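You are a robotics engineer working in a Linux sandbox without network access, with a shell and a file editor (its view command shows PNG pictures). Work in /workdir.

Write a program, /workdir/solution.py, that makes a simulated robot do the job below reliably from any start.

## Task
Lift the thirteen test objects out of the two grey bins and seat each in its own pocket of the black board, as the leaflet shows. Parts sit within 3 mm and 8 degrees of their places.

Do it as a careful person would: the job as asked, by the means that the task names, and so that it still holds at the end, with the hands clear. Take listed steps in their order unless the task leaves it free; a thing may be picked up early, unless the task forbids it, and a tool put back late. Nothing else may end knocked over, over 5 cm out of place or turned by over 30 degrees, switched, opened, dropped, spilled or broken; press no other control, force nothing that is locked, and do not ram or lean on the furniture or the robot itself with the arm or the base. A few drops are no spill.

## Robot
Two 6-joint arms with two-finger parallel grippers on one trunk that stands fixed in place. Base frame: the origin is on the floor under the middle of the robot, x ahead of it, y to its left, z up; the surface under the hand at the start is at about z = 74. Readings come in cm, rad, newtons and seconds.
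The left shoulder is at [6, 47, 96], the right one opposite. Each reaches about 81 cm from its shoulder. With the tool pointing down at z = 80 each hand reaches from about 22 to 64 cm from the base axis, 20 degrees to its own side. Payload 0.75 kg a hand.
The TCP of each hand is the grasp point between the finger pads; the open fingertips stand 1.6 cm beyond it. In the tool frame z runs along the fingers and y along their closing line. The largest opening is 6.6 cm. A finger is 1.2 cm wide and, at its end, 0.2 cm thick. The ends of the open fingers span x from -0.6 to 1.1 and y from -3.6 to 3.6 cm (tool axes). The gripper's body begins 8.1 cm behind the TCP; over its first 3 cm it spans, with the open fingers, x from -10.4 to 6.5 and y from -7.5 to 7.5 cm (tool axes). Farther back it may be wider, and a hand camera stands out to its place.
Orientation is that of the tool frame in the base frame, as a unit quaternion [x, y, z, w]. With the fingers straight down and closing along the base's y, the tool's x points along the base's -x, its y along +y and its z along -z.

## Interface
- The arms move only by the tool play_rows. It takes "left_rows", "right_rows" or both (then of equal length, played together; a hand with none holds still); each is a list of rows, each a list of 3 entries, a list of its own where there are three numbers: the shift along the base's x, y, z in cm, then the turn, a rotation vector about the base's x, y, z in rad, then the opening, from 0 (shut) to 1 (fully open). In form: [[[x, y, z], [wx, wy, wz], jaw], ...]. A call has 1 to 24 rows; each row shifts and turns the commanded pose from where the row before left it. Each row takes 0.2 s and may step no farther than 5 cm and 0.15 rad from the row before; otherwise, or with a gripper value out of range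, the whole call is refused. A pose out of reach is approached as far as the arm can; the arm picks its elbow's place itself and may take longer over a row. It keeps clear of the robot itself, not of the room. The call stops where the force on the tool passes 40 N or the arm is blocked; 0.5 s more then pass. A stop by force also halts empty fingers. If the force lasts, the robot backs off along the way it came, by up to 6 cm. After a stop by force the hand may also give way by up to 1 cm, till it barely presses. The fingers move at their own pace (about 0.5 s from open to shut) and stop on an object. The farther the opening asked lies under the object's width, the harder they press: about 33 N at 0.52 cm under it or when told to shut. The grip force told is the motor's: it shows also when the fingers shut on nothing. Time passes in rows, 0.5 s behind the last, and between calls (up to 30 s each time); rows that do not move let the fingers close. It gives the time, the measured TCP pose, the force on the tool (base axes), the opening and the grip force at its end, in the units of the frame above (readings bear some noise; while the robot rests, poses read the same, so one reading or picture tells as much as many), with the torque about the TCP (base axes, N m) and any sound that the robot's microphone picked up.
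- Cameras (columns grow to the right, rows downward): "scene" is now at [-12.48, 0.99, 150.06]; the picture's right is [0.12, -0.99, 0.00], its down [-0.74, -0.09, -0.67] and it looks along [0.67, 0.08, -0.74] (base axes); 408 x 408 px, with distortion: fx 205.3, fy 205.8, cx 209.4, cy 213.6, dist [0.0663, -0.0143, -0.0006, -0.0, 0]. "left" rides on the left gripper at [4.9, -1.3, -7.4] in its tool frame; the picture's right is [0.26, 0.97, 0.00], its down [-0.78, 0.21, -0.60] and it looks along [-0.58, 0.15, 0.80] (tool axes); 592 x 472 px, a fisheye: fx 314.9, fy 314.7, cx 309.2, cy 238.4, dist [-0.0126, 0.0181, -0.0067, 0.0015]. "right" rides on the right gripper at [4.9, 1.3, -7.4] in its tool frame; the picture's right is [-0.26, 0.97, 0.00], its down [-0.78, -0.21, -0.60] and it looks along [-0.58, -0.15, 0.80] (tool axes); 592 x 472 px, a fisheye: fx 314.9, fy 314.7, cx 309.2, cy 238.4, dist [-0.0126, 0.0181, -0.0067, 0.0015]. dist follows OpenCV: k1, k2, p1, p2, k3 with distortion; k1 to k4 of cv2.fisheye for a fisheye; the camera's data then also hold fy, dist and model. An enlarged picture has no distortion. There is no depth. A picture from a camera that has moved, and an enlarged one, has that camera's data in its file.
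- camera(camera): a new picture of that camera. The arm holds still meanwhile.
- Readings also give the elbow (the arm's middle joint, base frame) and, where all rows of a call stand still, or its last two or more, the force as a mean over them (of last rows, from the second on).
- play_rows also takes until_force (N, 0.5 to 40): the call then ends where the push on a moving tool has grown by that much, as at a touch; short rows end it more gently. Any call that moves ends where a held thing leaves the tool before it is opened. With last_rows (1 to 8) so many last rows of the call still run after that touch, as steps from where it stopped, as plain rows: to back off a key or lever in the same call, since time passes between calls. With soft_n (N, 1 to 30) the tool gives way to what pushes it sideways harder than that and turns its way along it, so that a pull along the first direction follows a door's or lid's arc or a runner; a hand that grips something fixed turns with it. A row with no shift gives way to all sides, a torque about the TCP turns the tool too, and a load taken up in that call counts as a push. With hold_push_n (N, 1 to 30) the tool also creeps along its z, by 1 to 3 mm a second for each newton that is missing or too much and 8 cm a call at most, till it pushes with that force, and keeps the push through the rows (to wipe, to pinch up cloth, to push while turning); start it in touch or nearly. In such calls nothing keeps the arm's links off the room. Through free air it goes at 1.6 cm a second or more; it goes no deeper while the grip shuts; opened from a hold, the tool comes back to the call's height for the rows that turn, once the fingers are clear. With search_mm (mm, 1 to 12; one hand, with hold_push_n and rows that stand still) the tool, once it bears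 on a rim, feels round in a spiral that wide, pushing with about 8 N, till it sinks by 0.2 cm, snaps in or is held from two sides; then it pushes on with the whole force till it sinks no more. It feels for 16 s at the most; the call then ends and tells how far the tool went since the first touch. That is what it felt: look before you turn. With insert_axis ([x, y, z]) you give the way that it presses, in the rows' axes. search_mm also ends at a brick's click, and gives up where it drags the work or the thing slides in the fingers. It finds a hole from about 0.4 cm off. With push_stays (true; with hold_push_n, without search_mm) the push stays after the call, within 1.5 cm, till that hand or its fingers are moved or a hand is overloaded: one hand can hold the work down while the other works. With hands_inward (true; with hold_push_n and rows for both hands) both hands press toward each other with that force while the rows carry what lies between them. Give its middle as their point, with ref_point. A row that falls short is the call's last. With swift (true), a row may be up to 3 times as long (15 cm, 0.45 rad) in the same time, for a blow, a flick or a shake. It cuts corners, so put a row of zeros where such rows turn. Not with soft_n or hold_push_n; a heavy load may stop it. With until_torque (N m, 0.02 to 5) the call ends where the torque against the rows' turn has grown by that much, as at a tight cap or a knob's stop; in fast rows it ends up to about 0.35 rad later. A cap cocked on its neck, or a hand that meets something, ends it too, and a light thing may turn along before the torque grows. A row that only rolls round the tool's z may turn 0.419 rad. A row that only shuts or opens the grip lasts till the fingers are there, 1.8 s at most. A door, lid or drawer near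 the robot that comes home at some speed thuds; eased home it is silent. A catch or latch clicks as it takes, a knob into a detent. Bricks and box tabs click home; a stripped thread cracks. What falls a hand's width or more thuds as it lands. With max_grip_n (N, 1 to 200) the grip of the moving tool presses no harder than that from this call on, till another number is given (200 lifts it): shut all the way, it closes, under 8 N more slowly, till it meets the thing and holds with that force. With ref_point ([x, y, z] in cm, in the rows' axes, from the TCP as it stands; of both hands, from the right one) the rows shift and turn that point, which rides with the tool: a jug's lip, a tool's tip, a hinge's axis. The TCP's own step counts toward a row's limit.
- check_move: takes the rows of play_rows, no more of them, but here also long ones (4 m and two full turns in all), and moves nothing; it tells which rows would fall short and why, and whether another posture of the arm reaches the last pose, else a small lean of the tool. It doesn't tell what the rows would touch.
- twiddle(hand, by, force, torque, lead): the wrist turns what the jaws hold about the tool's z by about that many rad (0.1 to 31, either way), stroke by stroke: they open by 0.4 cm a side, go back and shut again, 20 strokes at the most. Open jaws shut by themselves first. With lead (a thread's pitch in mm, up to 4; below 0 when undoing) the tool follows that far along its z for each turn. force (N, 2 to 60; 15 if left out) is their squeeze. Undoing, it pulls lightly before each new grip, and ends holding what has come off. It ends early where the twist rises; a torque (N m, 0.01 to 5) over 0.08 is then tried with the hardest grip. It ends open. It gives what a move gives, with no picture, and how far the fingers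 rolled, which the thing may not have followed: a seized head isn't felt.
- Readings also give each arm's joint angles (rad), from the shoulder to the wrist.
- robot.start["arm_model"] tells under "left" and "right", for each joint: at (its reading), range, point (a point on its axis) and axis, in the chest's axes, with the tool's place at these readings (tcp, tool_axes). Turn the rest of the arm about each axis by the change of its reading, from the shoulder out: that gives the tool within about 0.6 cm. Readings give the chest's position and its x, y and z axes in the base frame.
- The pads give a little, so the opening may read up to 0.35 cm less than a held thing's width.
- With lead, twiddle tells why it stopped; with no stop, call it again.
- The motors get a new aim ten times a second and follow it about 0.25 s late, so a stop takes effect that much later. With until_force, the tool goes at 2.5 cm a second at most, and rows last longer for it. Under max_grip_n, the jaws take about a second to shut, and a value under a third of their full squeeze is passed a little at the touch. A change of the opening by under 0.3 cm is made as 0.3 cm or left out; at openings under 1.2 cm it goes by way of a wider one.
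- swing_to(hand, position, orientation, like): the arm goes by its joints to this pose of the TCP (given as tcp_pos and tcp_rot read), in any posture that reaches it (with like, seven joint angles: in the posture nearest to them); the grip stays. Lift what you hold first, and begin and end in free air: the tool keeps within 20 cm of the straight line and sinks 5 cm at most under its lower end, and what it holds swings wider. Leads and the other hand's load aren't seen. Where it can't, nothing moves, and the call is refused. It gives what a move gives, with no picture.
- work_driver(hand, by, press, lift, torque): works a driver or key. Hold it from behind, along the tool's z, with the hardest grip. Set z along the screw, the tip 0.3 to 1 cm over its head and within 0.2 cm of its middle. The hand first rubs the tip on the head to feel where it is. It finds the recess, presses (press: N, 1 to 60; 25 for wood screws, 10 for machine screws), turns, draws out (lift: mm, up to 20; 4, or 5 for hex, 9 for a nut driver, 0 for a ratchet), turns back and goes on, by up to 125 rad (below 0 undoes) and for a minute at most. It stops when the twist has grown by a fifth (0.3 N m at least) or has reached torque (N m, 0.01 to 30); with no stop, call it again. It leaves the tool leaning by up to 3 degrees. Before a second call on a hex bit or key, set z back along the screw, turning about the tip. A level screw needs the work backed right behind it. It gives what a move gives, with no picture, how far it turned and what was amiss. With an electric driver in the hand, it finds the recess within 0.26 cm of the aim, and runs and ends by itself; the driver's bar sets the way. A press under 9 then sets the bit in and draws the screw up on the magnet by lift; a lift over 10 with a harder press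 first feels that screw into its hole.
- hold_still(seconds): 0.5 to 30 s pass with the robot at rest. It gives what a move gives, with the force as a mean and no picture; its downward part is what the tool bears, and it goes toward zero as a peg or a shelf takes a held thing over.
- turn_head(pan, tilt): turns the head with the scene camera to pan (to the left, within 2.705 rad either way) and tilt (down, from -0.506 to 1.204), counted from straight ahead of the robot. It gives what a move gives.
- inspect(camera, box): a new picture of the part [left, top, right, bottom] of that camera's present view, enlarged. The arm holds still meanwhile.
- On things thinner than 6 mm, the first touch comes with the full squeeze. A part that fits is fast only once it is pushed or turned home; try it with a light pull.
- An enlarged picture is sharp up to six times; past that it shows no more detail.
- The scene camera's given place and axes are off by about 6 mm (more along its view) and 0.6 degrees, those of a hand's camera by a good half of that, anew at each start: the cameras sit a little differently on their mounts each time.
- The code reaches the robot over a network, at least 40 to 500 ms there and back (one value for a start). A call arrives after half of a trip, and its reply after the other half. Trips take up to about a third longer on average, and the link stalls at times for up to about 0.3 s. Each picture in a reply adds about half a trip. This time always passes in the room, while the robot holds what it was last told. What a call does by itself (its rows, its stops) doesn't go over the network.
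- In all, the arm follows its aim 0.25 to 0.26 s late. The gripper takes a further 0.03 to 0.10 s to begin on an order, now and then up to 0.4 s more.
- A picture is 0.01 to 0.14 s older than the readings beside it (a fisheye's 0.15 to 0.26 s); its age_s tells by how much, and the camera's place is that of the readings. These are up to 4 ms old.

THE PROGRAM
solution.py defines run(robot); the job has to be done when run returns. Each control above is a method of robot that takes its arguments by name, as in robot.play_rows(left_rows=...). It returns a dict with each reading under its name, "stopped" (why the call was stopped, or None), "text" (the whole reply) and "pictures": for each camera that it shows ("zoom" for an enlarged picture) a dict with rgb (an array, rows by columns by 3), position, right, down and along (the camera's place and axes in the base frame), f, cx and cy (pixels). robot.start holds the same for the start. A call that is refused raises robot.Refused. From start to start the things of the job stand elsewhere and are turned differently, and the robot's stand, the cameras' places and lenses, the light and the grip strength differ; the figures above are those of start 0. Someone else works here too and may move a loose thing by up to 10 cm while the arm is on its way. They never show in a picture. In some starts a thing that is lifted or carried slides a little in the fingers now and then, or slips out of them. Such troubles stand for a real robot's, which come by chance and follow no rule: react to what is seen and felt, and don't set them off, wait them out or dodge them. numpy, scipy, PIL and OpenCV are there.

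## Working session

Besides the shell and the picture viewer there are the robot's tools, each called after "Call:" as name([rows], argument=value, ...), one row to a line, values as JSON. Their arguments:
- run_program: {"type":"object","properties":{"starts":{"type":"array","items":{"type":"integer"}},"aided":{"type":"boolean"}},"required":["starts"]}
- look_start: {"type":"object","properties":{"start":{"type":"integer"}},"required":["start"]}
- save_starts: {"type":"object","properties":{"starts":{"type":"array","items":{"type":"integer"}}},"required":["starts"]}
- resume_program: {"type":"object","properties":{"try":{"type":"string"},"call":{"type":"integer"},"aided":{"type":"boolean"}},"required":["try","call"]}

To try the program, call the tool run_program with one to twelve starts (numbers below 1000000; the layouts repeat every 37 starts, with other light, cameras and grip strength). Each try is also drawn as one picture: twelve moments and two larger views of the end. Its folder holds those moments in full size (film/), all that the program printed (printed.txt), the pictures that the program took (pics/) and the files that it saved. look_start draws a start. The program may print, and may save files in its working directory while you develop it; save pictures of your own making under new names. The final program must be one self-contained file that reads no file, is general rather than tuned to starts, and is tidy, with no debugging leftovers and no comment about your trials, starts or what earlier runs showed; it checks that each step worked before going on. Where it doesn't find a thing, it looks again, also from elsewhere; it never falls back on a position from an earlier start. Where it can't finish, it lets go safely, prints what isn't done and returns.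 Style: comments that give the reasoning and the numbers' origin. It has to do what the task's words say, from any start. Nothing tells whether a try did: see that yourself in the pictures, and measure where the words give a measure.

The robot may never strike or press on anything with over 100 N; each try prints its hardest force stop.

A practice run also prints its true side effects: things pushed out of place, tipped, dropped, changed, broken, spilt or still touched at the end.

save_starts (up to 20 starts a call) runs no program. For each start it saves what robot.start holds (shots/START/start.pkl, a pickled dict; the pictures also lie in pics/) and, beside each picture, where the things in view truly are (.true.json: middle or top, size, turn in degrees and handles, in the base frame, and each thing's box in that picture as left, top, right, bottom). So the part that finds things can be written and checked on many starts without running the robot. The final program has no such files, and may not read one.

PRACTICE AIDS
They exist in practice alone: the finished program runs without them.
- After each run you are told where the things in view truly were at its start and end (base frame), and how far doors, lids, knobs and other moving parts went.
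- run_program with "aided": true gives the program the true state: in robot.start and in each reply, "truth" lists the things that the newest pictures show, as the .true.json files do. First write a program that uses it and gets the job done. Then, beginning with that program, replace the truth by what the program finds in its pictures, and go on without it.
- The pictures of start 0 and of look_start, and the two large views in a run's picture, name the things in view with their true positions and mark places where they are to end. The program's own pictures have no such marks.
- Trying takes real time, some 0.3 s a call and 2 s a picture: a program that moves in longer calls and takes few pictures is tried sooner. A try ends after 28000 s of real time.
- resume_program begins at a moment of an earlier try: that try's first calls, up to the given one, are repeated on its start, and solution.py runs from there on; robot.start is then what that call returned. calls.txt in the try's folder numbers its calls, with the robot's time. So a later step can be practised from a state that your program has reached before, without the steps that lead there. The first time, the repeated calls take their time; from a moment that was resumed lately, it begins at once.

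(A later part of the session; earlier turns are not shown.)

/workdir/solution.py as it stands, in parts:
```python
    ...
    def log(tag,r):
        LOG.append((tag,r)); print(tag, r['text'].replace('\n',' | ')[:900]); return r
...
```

Call:
run_program(starts=[0], aided=true)

```text
start 0: the program ran to its end; ended at 12 s after 13 calls; force stops 0; side effects: none; picture: runs/003_start0/film.png
truly, at the start (base frame, cm): cross block middle [62.7, -32.3, 76.0], turned 93.0 degrees; small skittle middle [45.6, 45.3, 77.6], turned 164.0 degrees; triangle block middle [64.1, -21.2, 76.0], turned 180.0 degrees; oval block middle [53.4, 43.7, 75.9], turned -172.0 degrees; test cube middle [56.1, -35.3, 76.0], turned 142.0 degrees; wooden spool middle [48.5, -28.6, 76.6], turned 90.0 degrees; t-shaped block middle [62.2, 35.2, 76.0], turned -95.0 degrees; wooden ball middle [49.0, 37.3, 76.5], turned -70.0 degrees; test bar middle [57.0, -19.5, 75.9], turned 9.0 degrees; steel cylinder middle [55.8, 29.9, 76.8], turned -102.0 degrees; half-round block middle [49.0, 28.0, 76.0], turned 168.0 degrees; hexagon block middle [62.2, 45.6, 76.1], turned 20.0 degrees; rubber slab middle [52.6, -23.7, 75.8], turned -7.0 degrees
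truly, at the end (base frame, cm): cross block middle [62.7, -32.3, 76.0], turned 93.0 degrees; small skittle middle [45.6, 45.3, 77.6], turned 164.0 degrees; triangle block middle [64.1, -21.2, 76.0], turned 180.0 degrees; oval block middle [53.4, 43.7, 75.9], turned -172.0 degrees; test cube middle [56.1, -35.3, 76.0], turned 142.0 degrees; wooden spool middle [48.5, -28.6, 76.6], turned 90.0 degrees; t-shaped block middle [62.2, 35.2, 76.0], turned -95.0 degrees; wooden ball middle [49.0, 37.3, 76.5], turned -70.0 degrees; test bar middle [57.0, -19.5, 75.9], turned 9.0 degrees; steel cylinder middle [55.8, 29.9, 76.8], turned -102.0 degrees; half-round block middle [49.0, 28.0, 76.0], turned 168.0 degrees; hexagon block middle [62.2, 45.6, 76.1], turned 20.0 degrees; rubber slab middle [52.6, -23.7, 75.8], turned -7.0 degrees; leaflet middle [79.1, 0.9, 87.3], turned -90.0 degrees
move time: 2.7 | left_tcp_pos: [42.18, 37.68, 99.8] | left_tcp_rot: [0.001, 1.0, 0.004, -0.011] | left_force: [13.1, -3.9, 2.6] | left_moment: [0.07, 0.27, 0.02] | left_width: 6.6 | left_grasp_force: 0.1 | left_joint angles: [0.253, 0.082, 0.0, 1.677, -0.002, 1.407, 0.25] | left_elbow: [14.11, 44.89, 125.37] | right_tcp_pos: [42.03, -29.72, 99.65] | right_tcp_rot: [-0.001, 1.0, -0.004, -0.011] | right_force: [12.9, 6.4, 2.4] | right_moment: [-0.13, 0.1, -0.04] | right_width: 6.6 | right_grasp_force: 0.1 | right_joint angles: [0.445, 0.168, 0.0, 1.571, 0.003, 1.428, 0.443] | right_elbow: [15.8, -42.29, 124.61] | left joints allow a turn about the tool's z of: [3.316, -2.793] | right joints allow a turn about the tool's z of: [2.618, -3.491] | chest position: [0.01, 0.01, 95.99] | chest axes: [[1.0, 0.0, 0.0], [0.0, 1.0, 0.0], [0.0, 0.0, 1.0]] | head pan, tilt: [0.12, 0.836]
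cam taken
z 4.11 times; it has an f, cx and cy of its own
z 4.10 times; it has an f, cx and cy of its own
z 4.89 times; it has an f, cx and cy of its own
z 4.96 times; it has an f, cx and cy of its own
cam taken
cam taken
move time: 9.2 | left_tcp_pos: [42.12, 37.75, 99.8] | left_tcp_rot: [0.001, 1.0, 0.004, -0.011] | left_force: [10.0, -2.4, 0.0] | left_moment: [0.05, 0.19, 0.03] | left_width: 6.6 | left_grasp_force: 0.0 | left_joint angles: [0.251, 0.079, 0.0, 1.681, -0.002, 1.407, 0.25] | left_elbow: [14.0, 44.9, 125.41] | right_tcp_pos: [48.03, -9.23, 97.01] | right_tcp_rot: [-0.003, 1.0, -0.003, -0.005] | right_force: [-10.6, -8.4, -2.7] | right_moment: [0.13, -0.17, -0.02] | right_width: 6.6 | right_grasp_force: 0.1 | right_joint angles: [0.731, 0.97, 0.0, 0.297, 0.002, 1.887, 0.724] | right_elbow: [26.92, -28.2, 108.0] | right hand out of reach, approached as far as the arm can: row 8 (row 8: the arm is stretched; short by 3.0 cm and 0.0 rad) | right joints allow a turn about the tool's z of: [2.269, -3.665] | chest position: [0.01, 0.01, 95.99] | chest axes: [[1.0, 0.0, 0.0], [0.0, 1.0, 0.0], [0.0, 0.0
cam taken
z 1.86 times; it has an f, cx and cy of its own
z 2.17 times; it has an f, cx and cy of its own
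z 5.70 times; it has an f, cx and cy of its own
```

```bash
cd /workdir; ls -la runs/003_start0 runs/003_start0/*/; cat runs/003_start0/calls.txt | cut -c1-200; python3 -c "
import pickle
L=pickle.load(open('runs/003_start0/log.pkl','rb'))
for t,r in L:
    print(t,[k for k in r if k not in('text',)][:40], {c:(p['rgb'].shape,p['f'],p['cx'],p['cy']) for c,p in r['pictures'].items()})
print([t['name'] for t in L[3][1]['truth']])
print(L[3][1]['pictures']['zoom'].keys())
" | cut -c1-600
```

```text
runs/003_start0:
total 8760
drwxr-xr-x 4 agent agent    4096 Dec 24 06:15 .
drwxr-xr-x 4 agent agent    4096 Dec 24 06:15 ..
-rw-r--r-- 1 agent agent     215 Jan  1  1970 calls.txt
drwxr-xr-x 2 agent agent    4096 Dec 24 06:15 film
-rw-r--r-- 1 agent agent  736063 Jan  1  1970 film.png
-rw-r--r-- 1 agent agent 8200950 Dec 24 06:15 log.pkl
drwxr-xr-x 2 agent agent    4096 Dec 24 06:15 pics
-rw-r--r-- 1 agent agent    2168 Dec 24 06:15 printed.txt
-rw-r--r-- 1 agent agent    1361 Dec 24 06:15 solution.py

runs/003_start0/film/:
total 1720
drwxr-xr-x 2 agent agent   4096 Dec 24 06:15 .
drwxr-xr-x 4 agent agent   4096 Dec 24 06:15 ..
-rw-r--r-- 1 agent agent 146450 Jan  1  1970 00_0s.png
-rw-r--r-- 1 agent agent 146450 Jan  1  1970 01_0s.png
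-rw-r--r-- 1 agent agent 147856 Jan  1  1970 02_3s.png
-rw-r--r-- 1 agent agent 147856 Jan  1  1970 03_3s.png
-rw-r--r-- 1 agent agent 147856 Jan  1  1970 04_3s.png
-rw-r--r-- 1 agent agent 147856 Jan  1  1970 05_3s.png
-rw-r--r-- 1 agent agent 136791 Jan  1  1970 06_9s.png
-rw-r--r-- 1 agent agent 136791 Jan  1  1970 07_9s.png
-rw-r--r-- 1 agent agent 136791 Jan  1  1970 08_9s.png
-rw-r--r-- 1 agent agent 136791 Jan  1  1970 09_9s.png
-rw-r--r-- 1 agent agent 146937 Jan  1  1970 10_12s.png
-rw-r--r-- 1 agent agent 146937 Jan  1  1970 11_12s.png

runs/003_start0/pics/:
total 4224
drwxr-xr-x 2 agent agent   4096 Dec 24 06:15 .
drwxr-xr-x 4 agent agent   4096 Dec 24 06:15 ..
-rw-r--r-- 1 agent agent    273 Jan  1  1970 000_left.json
-rw-r--r-- 1 agent agent 391191 Jan  1  1970 000_left.png
-rw-r--r-- 1 agent agent    274 Jan  1  1970 000_right.json
-rw-r--r-- 1 agent agent 345416 Jan  1  1970 000_right.png
-rw-r--r-- 1 agent agent    272 Jan  1  1970 000_scene.json
-rw-r--r-- 1 agent agent 197695 Jan  1  1970 000_scene.png
-rw-r--r-- 1 agent agent    272 Jan  1  1970 002_scene.json
-rw-r--r-- 1 agent agent 198205 Jan  1  1970 002_scene.png
-rw-r--r-- 1 agent agent    195 Jan  1  1970 003_zoom.json
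-rw-r--r-- 1 agent agent 218615 Jan  1  1970 003_zoom.png
-rw-r--r-- 1 agent agent    195 Jan  1  1970 004_zoom.json
-rw-r--r-- 1 agent agent 210142 Jan  1  1970 004_zoom.png
-rw-r--r-- 1 agent agent    196 Jan  1  1970 005_zoom.json
-rw-r--r-- 1 agent agent 197670 Jan  1  1970 005_zoom.png
-rw-r--r-- 1 agent agent    196 Jan  1  1970 006_zoom.json
-rw-r--r-- 1 agent agent 202899 Jan  1  1970 006_zoom.png
-rw-r--r-- 1 agent agent    275 Jan  1  1970 007_right.json
-rw-r--r-- 1 agent agent 336283 Jan  1  1970 007_right.png
-rw-r--r-- 1 agent agent    271 Jan  1  1970 008_left.json
-rw-r--r-- 1 agent agent 388203 Jan  1  1970 008_left.png
-rw-r--r-- 1 agent agent    272 Jan  1  1970 011_right.json
-rw-r--r-- 1 agent agent 357571 Jan  1  1970 011_right.png
-rw-r--r-- 1 agent agent    196 Jan  1  1970 012_zoom.json
-rw-r--r-- 1 agent agent 419527 Jan  1  1970 012_zoom.png
-rw-r--r-- 1 agent agent    197 Jan  1  1970 013_zoom.json
-rw-r--r-- 1 agent agent 398873 Jan  1  1970 013_zoom.png
-rw-r--r-- 1 agent agent    198 Jan  1  1970 014_zoom.json
-rw-r--r-- 1 agent agent 364481 Jan  1  1970 014_zoom.png
1 2.7 s play_rows
2 3.1 s camera
3 3.7 s inspect
4 4.2 s inspect
5 4.8 s inspect
6 5.4 s inspect
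7 5.9 s camera
8 6.5 s camera
9 9.2 s play_rows
10 9.6 s camera
11 10.2 s inspect
12 10.8 s inspect
13 11.3 s inspect
move ['stopped', 'time', 'left_tcp_pos', 'left_tcp_rot', 'left_force', 'left_moment', 'left_width', 'left_grasp_force', 'left_joint angles', 'left_elbow', 'right_tcp_pos', 'right_tcp_rot', 'right_force', 'right_moment', 'right_width', 'right_grasp_force', 'right_joint angles', 'right_elbow', "left joints allow a turn about the tool's z of", "right joints allow a turn about the tool's z of", 'chest position', 'chest axes', 'head pan, tilt', 'truth', 'pictures'] {}
cam ['stopped', 'taken', 'truth', 'pictures'] {'scene': ((408, 408, 3), 205.3, 209.4, 213.6)}
z ['stopped', '4.11 times; it has an f, cx and cy of its own', 'truth', 'pictures'] {'zoom': ((408, 408, 3), 844.1, 100.0, 390.7)}
z ['stopped', '4.10 times; it has an f, cx and cy of its own', 'truth', 'pictures'] {'zoom': ((408, 408, 3), 841.3, 140.8, 198.1)}
z ['stopped', '4.89 times; it has an f, cx and cy of its own', 'truth', 'pictures'] {'zoom': ((408, 408, 3), 1003.9, 502.6, 221.3)}
z ['stopped', '4.96 times; it has an f, cx and cy of its own', 'truth', 'pictures'] {'zoom': ((408, 408, 3), 1018.3, -225.1, 172.3)}
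cam ['stopped', 'taken', 'truth', 'pictures'] {'right': ((472, 592, 3), 314.9, 309.2, 238.4)}
cam ['stopped', 'taken', 'truth', 'pictures'] {'left': ((472, 592, 3), 314.9, 309.2, 238.4)}
move ['stopped', 'time', 'left_tcp_pos', 'left_tcp_rot', 'left_force', 'left_moment', 'left_width', 'left_grasp_force', 'left_joint angles', 'left_elbow', 'right_tcp_pos', 'right_tcp_rot', 'right_force', 'right_moment', 'right_width', 'right_grasp_force', 'right_joint angles', 'right_elbow', 'right hand out of reach, approached as far as the arm can', "right joints allow a turn about the tool's z of", 'chest position', 'chest axes', 'head pan, tilt', 'truth', 'pictures'] {}
cam ['stopped', 'taken', 'truth', 'pictures'] {'right': ((472, 592, 3), 314.9, 309.2, 238.4)}
z ['stopped', '1.86 times; it has an f, cx and cy of its own', 'truth', 'pictures'] {'zoom': ((592, 592, 3), 584.8, 265.5, -25.4)}
z ['stopped', '2.17 times; it has an f, cx and cy of its own', 'truth', 'pictures'] {'zoom': ((592, 592, 3), 684.1, 266.0, 396.1)}
z ['stopped', '5.70 times; it has an f, cx and cy of its own', 'truth', 'pictures'] {'zoom': ((592, 592, 3), 1795.5, 291.0, 524.0)}
['cross block', 'small skittle', 'triangle block', 'oval block', 'test cube', 'wooden spool', 't-shaped block', 'wooden ball', 'test bar', 'steel cylinder', 'half-round block', 'hexagon block', 'rubber slab']
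dict_keys(['position', 'right', 'down', 'along', 'f', 'cx', 'cy', 'age_s', 'rgb'])
```

```bash
cd /workdir; python3 -c "
import cv2,numpy as np
p='runs/003_start0/pics/'
a=[cv2.imread(p+f) for f in ['003_zoom.png','004_zoom.png','005_zoom.png','006_zoom.png']]
a=[cv2.resize(x,(700,700),interpolation=cv2.INTER_CUBIC) for x in a]
cv2.imwrite('dev/a.png',np.vstack([np.hstack(a[:2]),np.hstack(a[2:])]))
a=[cv2.imread(p+f) for f in ['011_right.png','012_zoom.png','013_zoom.png','014_zoom.png']]
a[0]=np.vstack([a[0],np.zeros((120,592,3),np.uint8)])
cv2.imwrite('dev/b.png',np.vstack([np.hstack(a[:2]),np.hstack(a[2:])]))
"; cat runs/003_start0/pics/01[1-4]*.json
```

```text
{"position": [43.16, -7.8, 104.41], "right": [0.2502, 0.9681, -0.0078], "down": [0.782, -0.1974, 0.5911], "along": [0.5708, -0.154, -0.8065], "f": 314.9, "cx": 309.2, "cy": 238.4, "fy": 314.7, "dist": [-0.0126, 0.0181, -0.0067, 0.0015], "model": "fisheye", "age_s": 0.202}{"position": [43.16, -7.8, 104.41], "right": [0.2502, 0.9681, -0.0076], "down": [0.782, -0.1975, 0.5912], "along": [0.5708, -0.1539, -0.8065], "f": 584.8, "cx": 265.5, "cy": -25.4, "age_s": 0.203}{"position": [43.17, -7.8, 104.41], "right": [0.2502, 0.9681, -0.0075], "down": [0.7819, -0.1976, 0.5912], "along": [0.5709, -0.1539, -0.8065], "f": 684.1, "cx": 266.0, "cy": 396.1, "age_s": 0.191}{"position": [43.17, -7.79, 104.41], "right": [0.2503, 0.9681, -0.0074], "down": [0.7819, -0.1976, 0.5913], "along": [0.571, -0.1538, -0.8064], "f": 1795.5, "cx": 291.0, "cy": 524.0, "age_s": 0.215}
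```

View /workdir/dev/a.png

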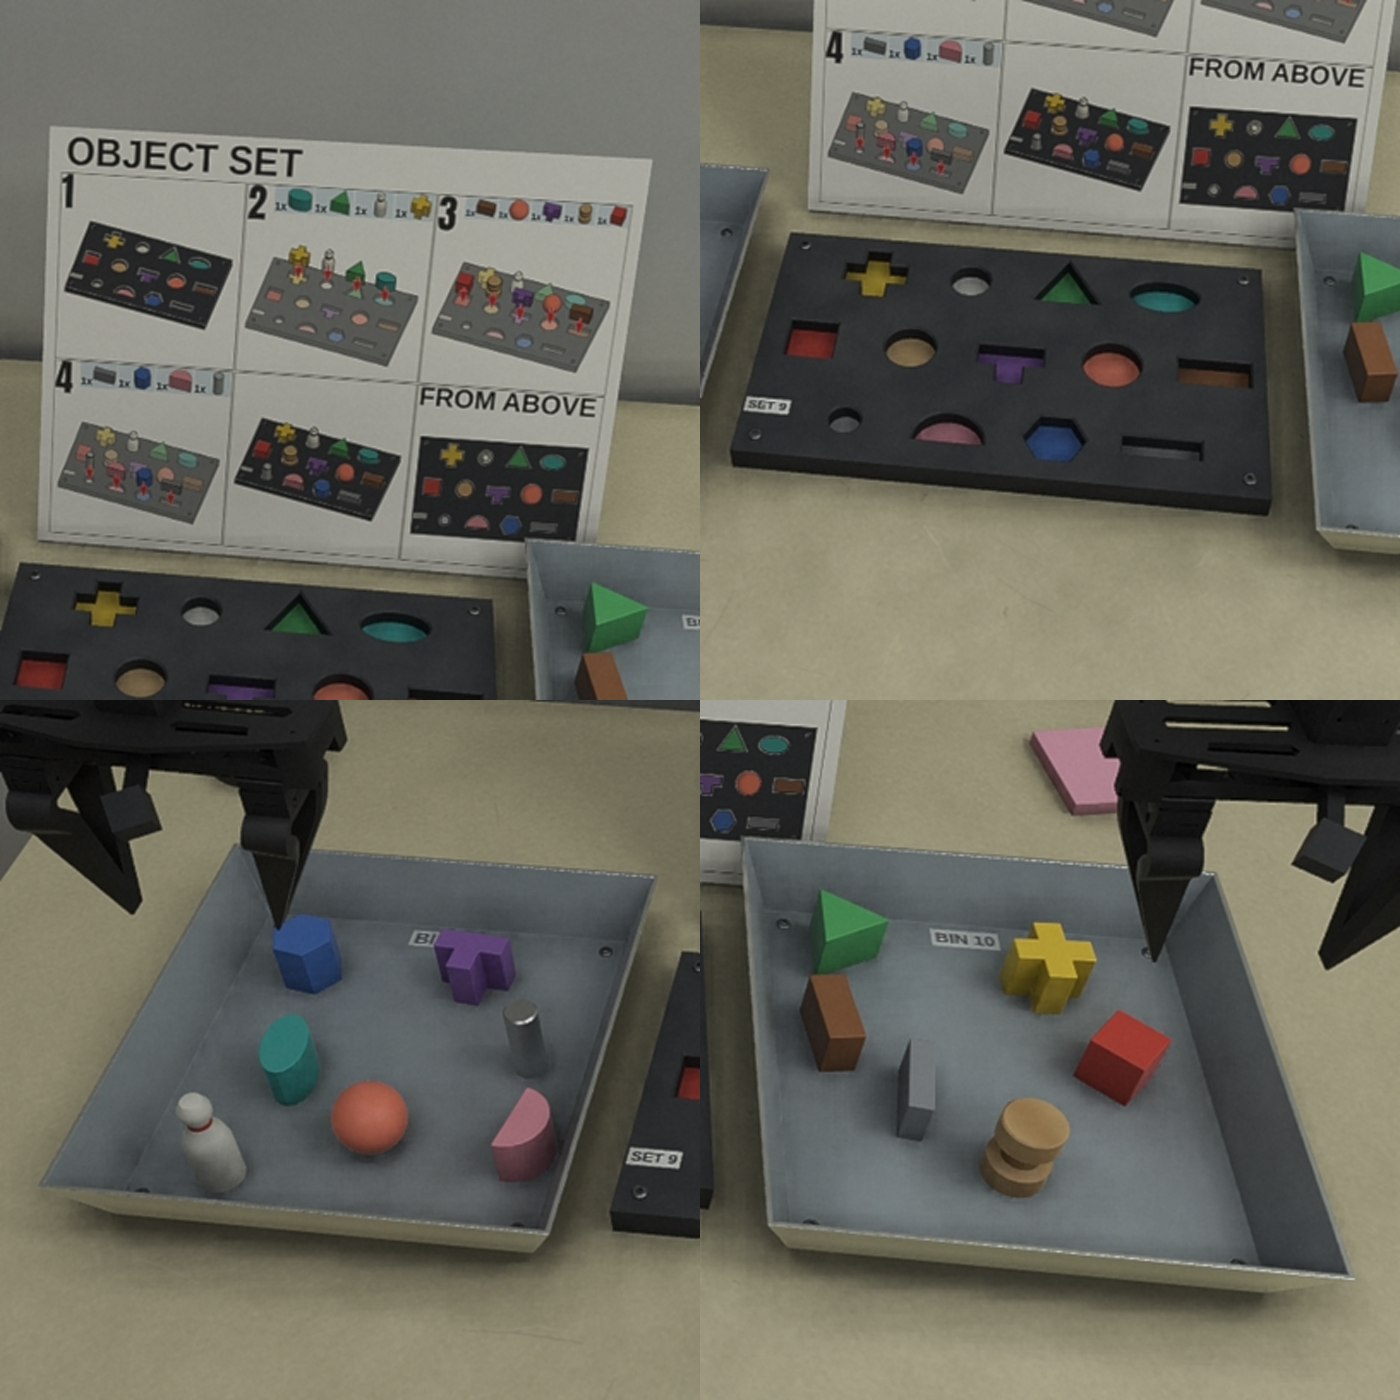

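View /workdir/dev/b.png

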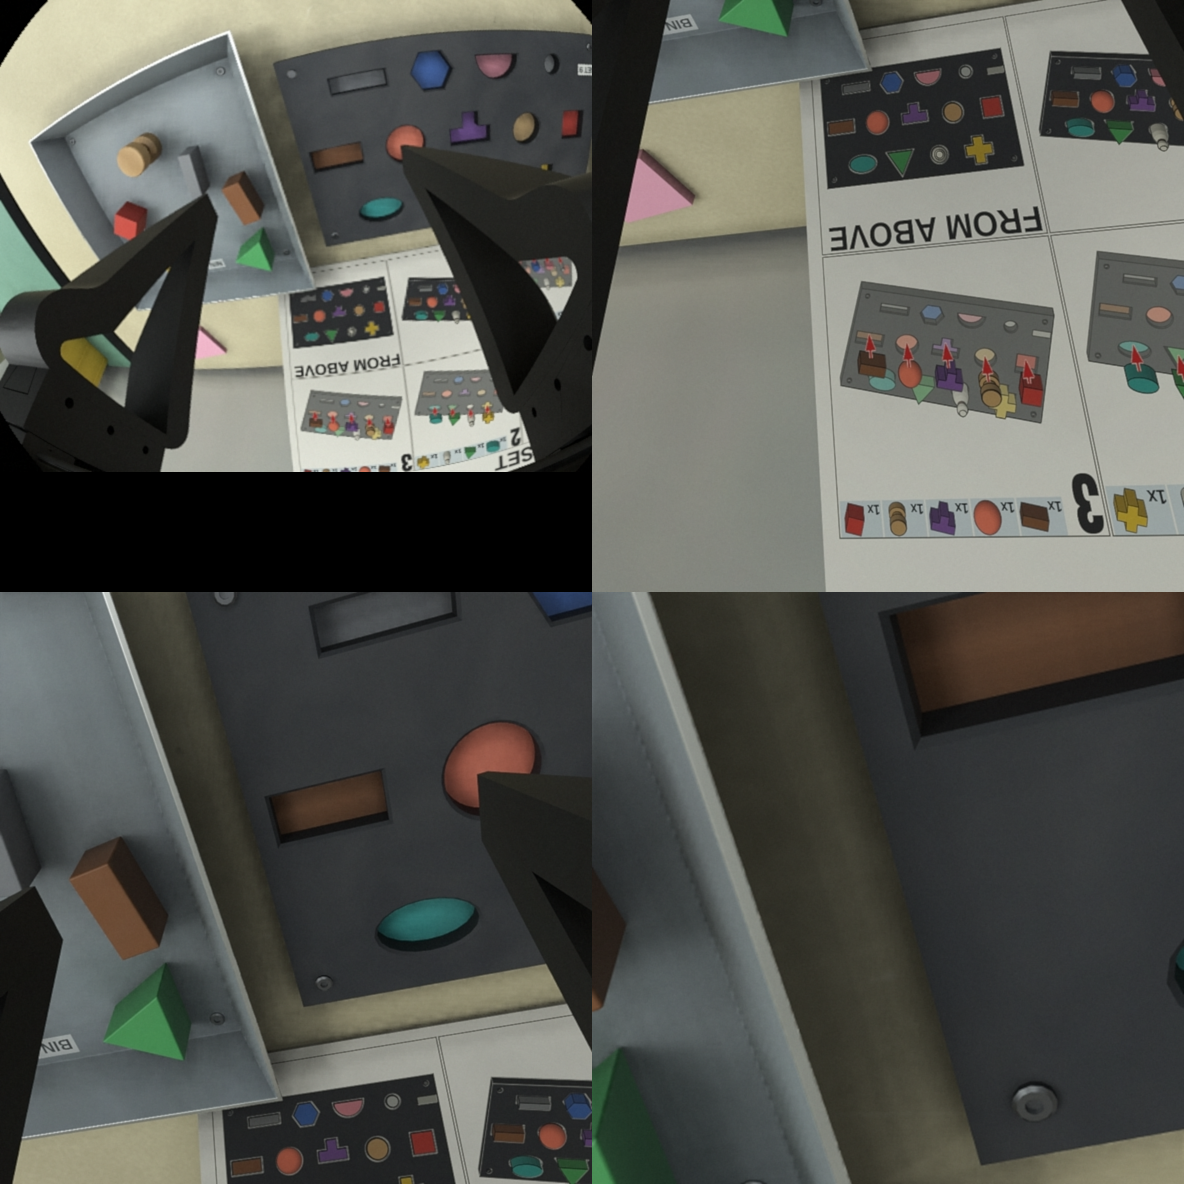

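View /workdir/runs/003_start0/film.png

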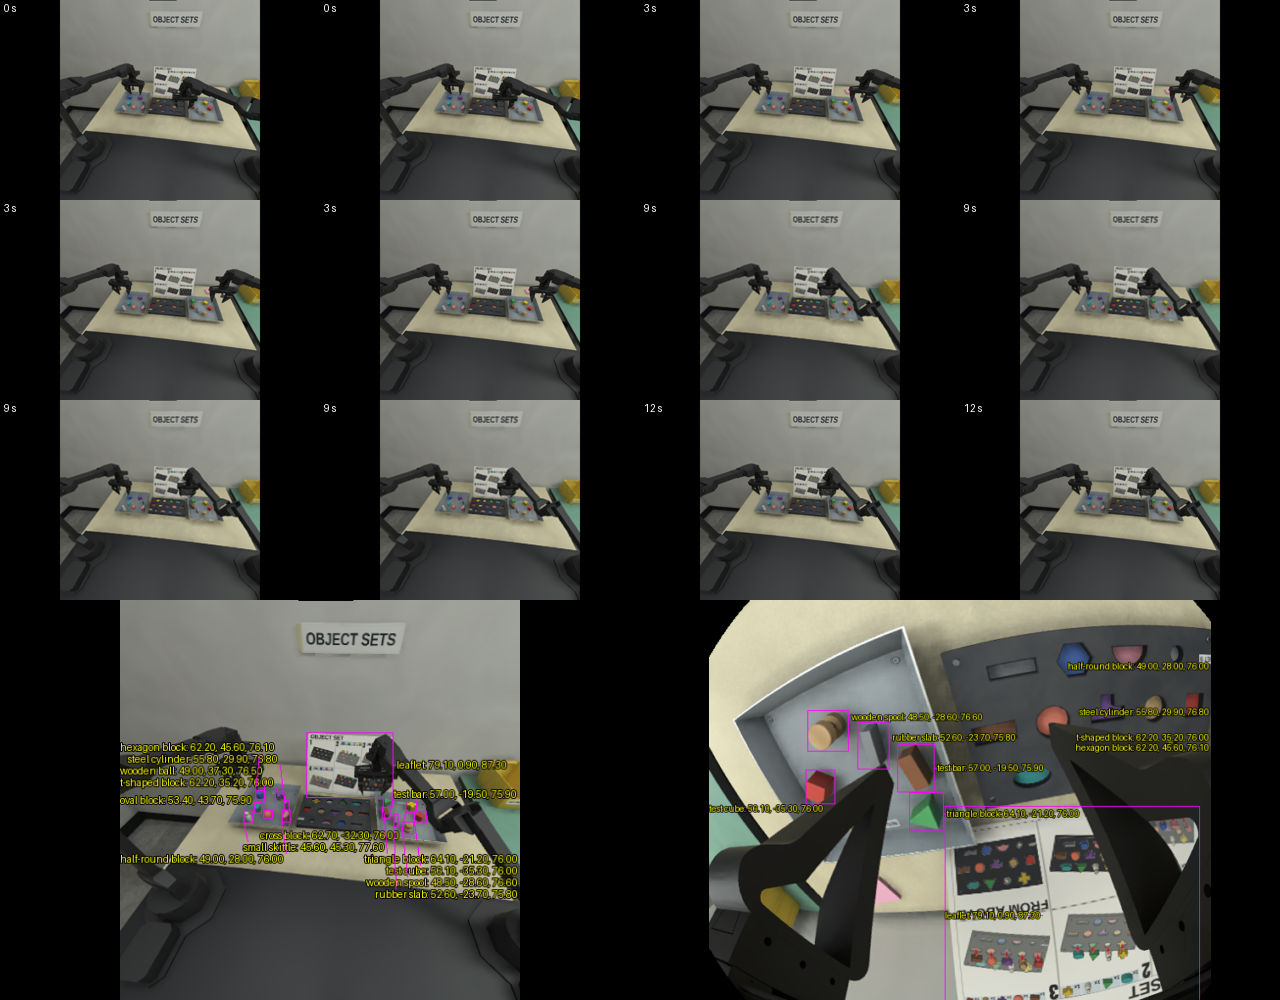

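```bash
cd /workdir
cat > dev/base.py <<'EOF'
import numpy as np, pickle
from scipy.spatial.transform import Rotation as Rot
def ori(az,tilt,roll=0):
    az,tilt,roll=np.radians([az,tilt,roll])
    z=np.array([np.sin(tilt)*np.cos(az),np.sin(tilt)*np.sin(az),-np.cos(tilt)]); y=np.array([-np.sin(az),np.cos(az),0])
    return np.c_[np.cross(y,z),y,z]@Rot.from_rotvec([0,0,roll]).as_matrix()
class Dev:
    def __init__(s,robot):
        s.r=robot; s.LOG=[('start',robot.start)]; s.last=robot.start
        s.cmd={h:(np.array(s.last[h+'_tcp_pos']),Rot.from_quat(s.last[h+'_tcp_rot']).as_matrix()) for h in('left','right')}
        s.jaw={'left':1.,'right':1.}
    def pose(s,h): return np.array(s.last[h+'_tcp_pos']),Rot.from_quat(s.last[h+'_tcp_rot']).as_matrix()
    def rep(s,h,tag=''):
        p,R=s.pose(h); pc,Rc=s.cmd[h]
        print(tag,h,'t',s.last['time'],'cmd',pc.round(2),'err',(p-pc).round(2),'rot',np.degrees(Rot.from_matrix(R@Rc.T).as_rotvec()).round(2),'F',s.last[h+'_force'],'w',s.last[h+'_width'],s.last['stopped'],[k for k in s.last if 'reach' in k])
    def go(s,h,p,R=None,jaw=None,step=3,still=0,**kw):
        p0,R0=s.cmd[h]; R=R0 if R is None else R; p=np.array(p,float)
        if jaw is not None: s.jaw[h]=jaw
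        w=Rot.from_matrix(R@R0.T).as_rotvec()
        n=int(max(1,np.ceil(np.linalg.norm(p-p0)/step),np.ceil(np.linalg.norm(w)/0.12)))
        rows=[[list((p-p0)/n),list(w/n),s.jaw[h]]]*n+[[[0,0,0],[0,0,0],s.jaw[h]]]*still
        for i in range(0,len(rows),24):
            s.last=s.r.play_rows(**{h+'_rows':rows[i:i+24]},**kw)
        s.cmd[h]=(p,R); s.LOG.append(('move',dict(s.last,cmd=(h,p,R)))); s.rep(h,'go')
    def hold(s,t):
        s.last=s.r.hold_still(seconds=t); s.LOG.append(('hold',s.last))
    def cam(s,c,tag='cam'):
        r=s.r.camera(camera=c); s.LOG.append((tag,dict(r,state=s.last,cam=c))); return r['pictures'][c]
    def zoom(s,c,box,tag='zoom'):
        r=s.r.inspect(camera=c,box=[int(b) for b in box]); s.LOG.append((tag,dict(r,state=s.last,cam=c))); return r['pictures']['zoom']
    def szoom(s,P,half=34,tag='zoom'):
        c=s.r.start['pictures']['scene']; d=np.array(P)-c['position']; z=d@c['along']; x,y=d@c['right']/z,d@c['down']/z
        k=1+c['dist'][0]*(x*x+y*y); u,v=c['f']*x*k+c['cx'],c['fy']*y*k+c['cy']
        return s.zoom('scene',[u-half,v-half,u+half,v+half],tag)
    def save(s): pickle.dump(s.LOG,open('log.pkl','wb'))
EOF
cat > solution.py <<'EOF'
import sys,time; sys.path.insert(0,'/workdir/dev')
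from base import *
def run(robot):
    t0=time.time()
    d=Dev(robot)
    try:
        d.go('left',[38,40,102],ori(0,0)); d.go('right',[38,-35,102],ori(0,0))
        for P in [(55,10,76),(55,-5,76),(55,37,76),(55,-27,76)]: d.szoom(P,36,'scene')
        # small move behaviour
        d.go('right',[45,-12,90],ori(45,25)); 
        for i in range(2): d.hold(1.0); d.rep('right','hold')
        d.cam('right','board')
        for k in range(4): d.go('right',d.cmd['right'][0]+[0.1,0,0])
        for k in range(4): d.go('right',d.cmd['right'][0]+[-0.2,0,0])
        for k in range(4): d.go('right',d.cmd['right'][0]+[0,0,-0.2])
        for k in range(4): d.go('right',d.cmd['right'][0]+[0,0,0.2])
        for p,R in [([50,-3,90],ori(45,25)),([54,-6,84],ori(45,25)),([58,-5,84],ori(30,35)),([52,2,84],ori(60,35)),([50,-6,84],ori(0,25)),([48,-6,84],ori(90,20)),([46,-8,95],ori(30,5))]:
            d.go('right',p,R,still=2); d.cam('right','board'); d.zoom('right',[190,20,430,260],'boardz')
        d.go('right',[38,-30,100],ori(0,0))
        for p,R in [([50,12,90],ori(-45,20)),([55,12,84],ori(-45,25)),([60,8,84],ori(-40,35)),([52,2,84],ori(-60,30)),([50,8,84],ori(0,25)),([50,10,84],ori(-90,20)),([48,10,95],ori(-30,5))]:
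            d.go('left',p,R,still=2); d.cam('left','board'); d.zoom('left',[190,20,430,260],'boardz')
        d.go('left',[38,30,100],ori(0,0))
        for j in (0.66,0.33,0): 
            d.go('left',d.cmd['left'][0],jaw=j,still=3); d.cam('left','finger')
        d.go('left',d.cmd['left'][0],jaw=1,still=3)
    finally:
        d.save(); print('real',time.time()-t0)
EOF
```

```text
(no output)
```

Call:
run_program(starts=[0], aided=true)

```text
start 0: the program ran to its end; ended at 101 s after 77 calls; force stops 0; side effects: none; picture: runs/004_start0/film.png
truly, at the start (base frame, cm): cross block middle [62.7, -32.3, 76.0], turned 93.0 degrees; small skittle middle [45.6, 45.3, 77.6], turned 164.0 degrees; triangle block middle [64.1, -21.2, 76.0], turned 180.0 degrees; oval block middle [53.4, 43.7, 75.9], turned -172.0 degrees; test cube middle [56.1, -35.3, 76.0], turned 142.0 degrees; wooden spool middle [48.5, -28.6, 76.6], turned 90.0 degrees; t-shaped block middle [62.2, 35.2, 76.0], turned -95.0 degrees; wooden ball middle [49.0, 37.3, 76.5], turned -70.0 degrees; test bar middle [57.0, -19.5, 75.9], turned 9.0 degrees; steel cylinder middle [55.8, 29.9, 76.8], turned -102.0 degrees; half-round block middle [49.0, 28.0, 76.0], turned 168.0 degrees; hexagon block middle [62.2, 45.6, 76.1], turned 20.0 degrees; rubber slab middle [52.6, -23.7, 75.8], turned -7.0 degrees
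truly, at the end (base frame, cm): cross block middle [62.7, -32.3, 76.0], turned 93.0 degrees; small skittle middle [45.6, 45.3, 77.6], turned 164.0 degrees; triangle block middle [64.1, -21.2, 76.0], turned 180.0 degrees; oval block middle [53.4, 43.7, 75.9], turned -172.0 degrees; test cube middle [56.1, -35.3, 76.0], turned 142.0 degrees; wooden spool middle [48.5, -28.6, 76.6], turned 90.0 degrees; t-shaped block middle [62.2, 35.2, 76.0], turned -95.0 degrees; wooden ball middle [49.0, 37.3, 76.5], turned -70.0 degrees; test bar middle [57.0, -19.5, 75.9], turned 9.0 degrees; steel cylinder middle [55.8, 29.9, 76.8], turned -102.0 degrees; half-round block middle [49.0, 28.0, 76.0], turned 168.0 degrees; hexagon block middle [62.2, 45.6, 76.1], turned 20.0 degrees; rubber slab middle [52.6, -23.7, 75.8], turned -7.0 degrees
 [0.4, 1.3, -5.3] w 6.6 None []
go right t 31.3 cmd [ 44.6 -12.   90. ] err [-0.32 -0.26 -0.81] rot [-0.37  1.96  0.42] F [-2.0, -2.4, -5.8] w 6.6 None []
go right t 33.4 cmd [50. -3. 90.] err [-0.24 -0.19  0.  ] rot [0.26 1.32 0.51] F [-14.0, -13.9, -0.9] w 6.6 None []
go right t 36.4 cmd [54. -6. 84.] err [-0.16 -0.13  0.26] rot [0.32 1.24 0.35] F [-7.0, -7.6, 2.5] w 6.6 None []
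go right t 39.4 cmd [58. -5. 84.] err [-0.19 -0.5   0.06] rot [0.17 1.29 0.79] F [-13.3, -12.9, 3.2] w 6.6 None []
go right t 42.9 cmd [52.  2. 84.] err [-0.13 -0.29 -0.01] rot [-0.18  1.34  0.66] F [-13.1, -11.5, 1.6] w 6.6 None []
go right t 47.1 cmd [50. -6. 84.] err [-0.36 -0.44 -1.46] rot [-0.88  0.87  0.27] F [4.6, 4.2, -6.4] w 6.6 None []
go right t 52.3 cmd [48. -6. 84.] err [-0.38 -0.19  0.04] rot [-0.21  2.04  0.11] F [-15.3, -11.1, 0.6] w 6.6 None []
go right t 56.6 cmd [46. -8. 95.] err [ 0.16 -0.05  0.16] rot [ 0.79  0.94 -0.12] F [-15.2, -15.9, -4.2] w 6.6 None []
go right t 60.2 cmd [ 38. -30. 100.] err [ 0.37  0.3  -0.09] rot [0.34 0.34 0.  ] F [11.2, 5.8, 1.2] w 6.6 None []
go left t 63.7 cmd [50. 12. 90.] err [-0.49  0.19 -0.42] rot [-0.02  0.84  0.3 ] F [-11.6, 9.0, 0.5] w 6.6 None []
go left t 66.8 cmd [55. 12. 84.] err [-0.47  0.24 -0.51] rot [ 0.07  0.84 -0.01] F [-12.7, 8.5, 3.1] w 6.6 None []
go left t 69.8 cmd [60.  8. 84.] err [-0.53  0.39 -0.6 ] rot [ 0.11  0.91 -0.17] F [-14.2, 10.4, 2.9] w 6.6 None []
go left t 73.0 cmd [52.  2. 84.] err [-0.51  0.23 -1.48] rot [ 0.55  1.74 -0.13] F [-3.5, 2.6, -3.6] w 6.6 None []
go left t 77.2 cmd [50.  8. 84.] err [-0.18  0.47 -1.2 ] rot [ 1.33  0.65 -0.17] F [-4.3, 5.3, -3.0] w 6.6 None []
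go left t 82.5 cmd [50. 10. 84.] err [-0.3   0.12 -0.17] rot [-0.36  1.44 -0.25] F [-14.9, 9.4, 0.7] w 6.6 None []
go left t 86.7 cmd [48. 10. 95.] err [ 0.    0.12 -0.13] rot [-0.16  0.18  0.05] F [-16.6, 14.7, -4.6] w 6.6 None []
go left t 90.3 cmd [ 38.  30. 100.] err [ 0.36 -0.51 -0.26] rot [0.23 0.   0.  ] F [10.5, -6.0, 0.9] w 6.6 None []
go left t 92.2 cmd [ 38.  30. 100.] err [ 0.24 -0.45 -0.3 ] rot [ 0.23  0.23 -0.11] F [9.5, -6.4, 0.8] w 4.39 None []
go left t 94.7 cmd [ 38.  30. 100.] err [ 0.21 -0.39 -0.31] rot [ 0.34  0.34 -0.11] F [6.0, -3.6, -1.7] w 2.21 None []
go left t 97.1 cmd [ 38.  30. 100.] err [ 0.13 -0.32 -0.33] rot [ 0.34  0.23 -0.11] F [11.3, -6.1, 3.0] w 0.0 None []
go left t 100.6 cmd [ 38.  30. 100.] err [ 0.12 -0.27 -0.33] rot [0.46 0.11 0.  ] F [3.4, -1.6, 2.3] w 6.6 None []
real 71.30864763259888
```

```bash
cd /workdir; head -24 runs/004_start0/printed.txt; python3 -c "
import pickle,cv2,numpy as np
L=pickle.load(open('runs/004_start0/log.pkl','rb'))
ims=[list(r['pictures'].values())[0]['rgb'] for t,r in L if t=='board']
ims=[ims[i] for i in (1,2,3,4,5,6,7,10,11)]
im=np.vstack([np.hstack(ims[i*3:i*3+3]) for i in range(3)])
cv2.imwrite('dev/a.png',im[:,:,::-1])
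"
```

```text
go left t 1.7 cmd [ 38.  40. 102.] err [ 0.26 -0.2   0.08] rot [0.   0.23 0.23] F [10.8, -2.8, 1.6] w 6.6 None []
go right t 4.6 cmd [ 38. -35. 102.] err [ 0.22  0.33 -0.04] rot [ 0.69  0.23 -0.34] F [12.3, 4.4, 1.4] w 6.6 None []
go right t 9.6 cmd [ 45. -12.  90.] err [-0.21 -0.37  0.12] rot [-0.02  1.47  0.33] F [-8.9, -8.0, 0.8] w 6.6 None []
hold right t 11.5 cmd [ 45. -12.  90.] err [-0.04 -0.22  0.16] rot [0.17 1.3  0.34] F [-9.2, -7.5, 1.1] w 6.6 None []
hold right t 13.3 cmd [ 45. -12.  90.] err [-0.01 -0.19  0.18] rot [0.21 1.2  0.33] F [-7.7, -6.2, 1.2] w 6.6 None []
go right t 15.0 cmd [ 45.1 -12.   90. ] err [-0.1  -0.17  0.17] rot [0.21 1.2  0.33] F [-9.1, -6.9, 1.8] w 6.6 None []
go right t 16.1 cmd [ 45.2 -12.   90. ] err [-0.19 -0.15  0.19] rot [0.21 1.2  0.33] F [-7.2, -6.3, 1.3] w 6.6 None []
go right t 17.2 cmd [ 45.3 -12.   90. ] err [-0.3  -0.12  0.12] rot [0.2  1.17 0.47] F [-9.5, -7.6, 1.0] w 6.6 None []
go right t 18.2 cmd [ 45.4 -12.   90. ] err [-0.3  -0.04  0.15] rot [0.32 1.1  0.59] F [-10.7, -8.5, 0.1] w 6.6 None []
go right t 19.3 cmd [ 45.2 -12.   90. ] err [-0.09 -0.03  0.16] rot [0.32 1.1  0.59] F [-1.6, -1.6, 0.5] w 6.6 None []
go right t 20.4 cmd [ 45. -12.  90.] err [ 0.11 -0.03  0.12] rot [0.32 1.1  0.59] F [4.8, 4.1, 1.3] w 6.6 None []
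go right t 21.5 cmd [ 44.8 -12.   90. ] err [ 0.14 -0.01 -0.05] rot [0.3  1.21 0.5 ] F [5.9, 5.9, 1.1] w 6.6 None []
go right t 22.6 cmd [ 44.6 -12.   90. ] err [ 0.13  0.01 -0.26] rot [0.13 1.41 0.35] F [8.0, 6.3, 0.7] w 6.6 None []
go right t 23.7 cmd [ 44.6 -12.   89.8] err [ 0.05  0.03 -0.14] rot [0.17 1.3  0.34] F [8.2, 6.4, 1.1] w 6.6 None []
go right t 24.8 cmd [ 44.6 -12.   89.6] err [ 0.01 -0.02 -0.07] rot [0.17 1.3  0.34] F [5.6, 5.8, 1.8] w 6.6 None []
go right t 25.9 cmd [ 44.6 -12.   89.4] err [-0.03 -0.07  0.02] rot [0.17 1.3  0.34] F [6.7, 5.2, 0.3] w 6.6 None []
go right t 26.9 cmd [ 44.6 -12.   89.2] err [-0.06 -0.09  0.09] rot [0.32 1.24 0.35] F [4.8, 6.2, 1.9] w 6.6 None []
go right t 28.0 cmd [ 44.6 -12.   89.4] err [-0.07 -0.1  -0.12] rot [0.32 1.24 0.35] F [3.5, 2.2, -1.0] w 6.6 None []
go right t 29.1 cmd [ 44.6 -12.   89.6] err [-0.18 -0.19 -0.37] rot [0.02 1.61 0.47] F [0.9, 1.1, -2.5] w 6.6 None []
go right t 30.2 cmd [ 44.6 -12.   89.8] err [-0.26 -0.22 -0.6 ] rot [-0.14  1.69  0.41] F [0.4, 1.3, -5.3] w 6.6 None []
go right t 31.3 cmd [ 44.6 -12.   90. ] err [-0.32 -0.26 -0.81] rot [-0.37  1.96  0.42] F [-2.0, -2.4, -5.8] w 6.6 None []
go right t 33.4 cmd [50. -3. 90.] err [-0.24 -0.19  0.  ] rot [0.26 1.32 0.51] F [-14.0, -13.9, -0.9] w 6.6 None []
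go right t 36.4 cmd [54. -6. 84.] err [-0.16 -0.13  0.26] rot [0.32 1.24 0.35] F [-7.0, -7.6, 2.5] w 6.6 None []
go right t 39.4 cmd [58. -5. 84.] err [-0.19 -0.5   0.06] rot [0.17 1.29 0.79] F [-13.3, -12.9, 3.2] w 6.6 None []
```

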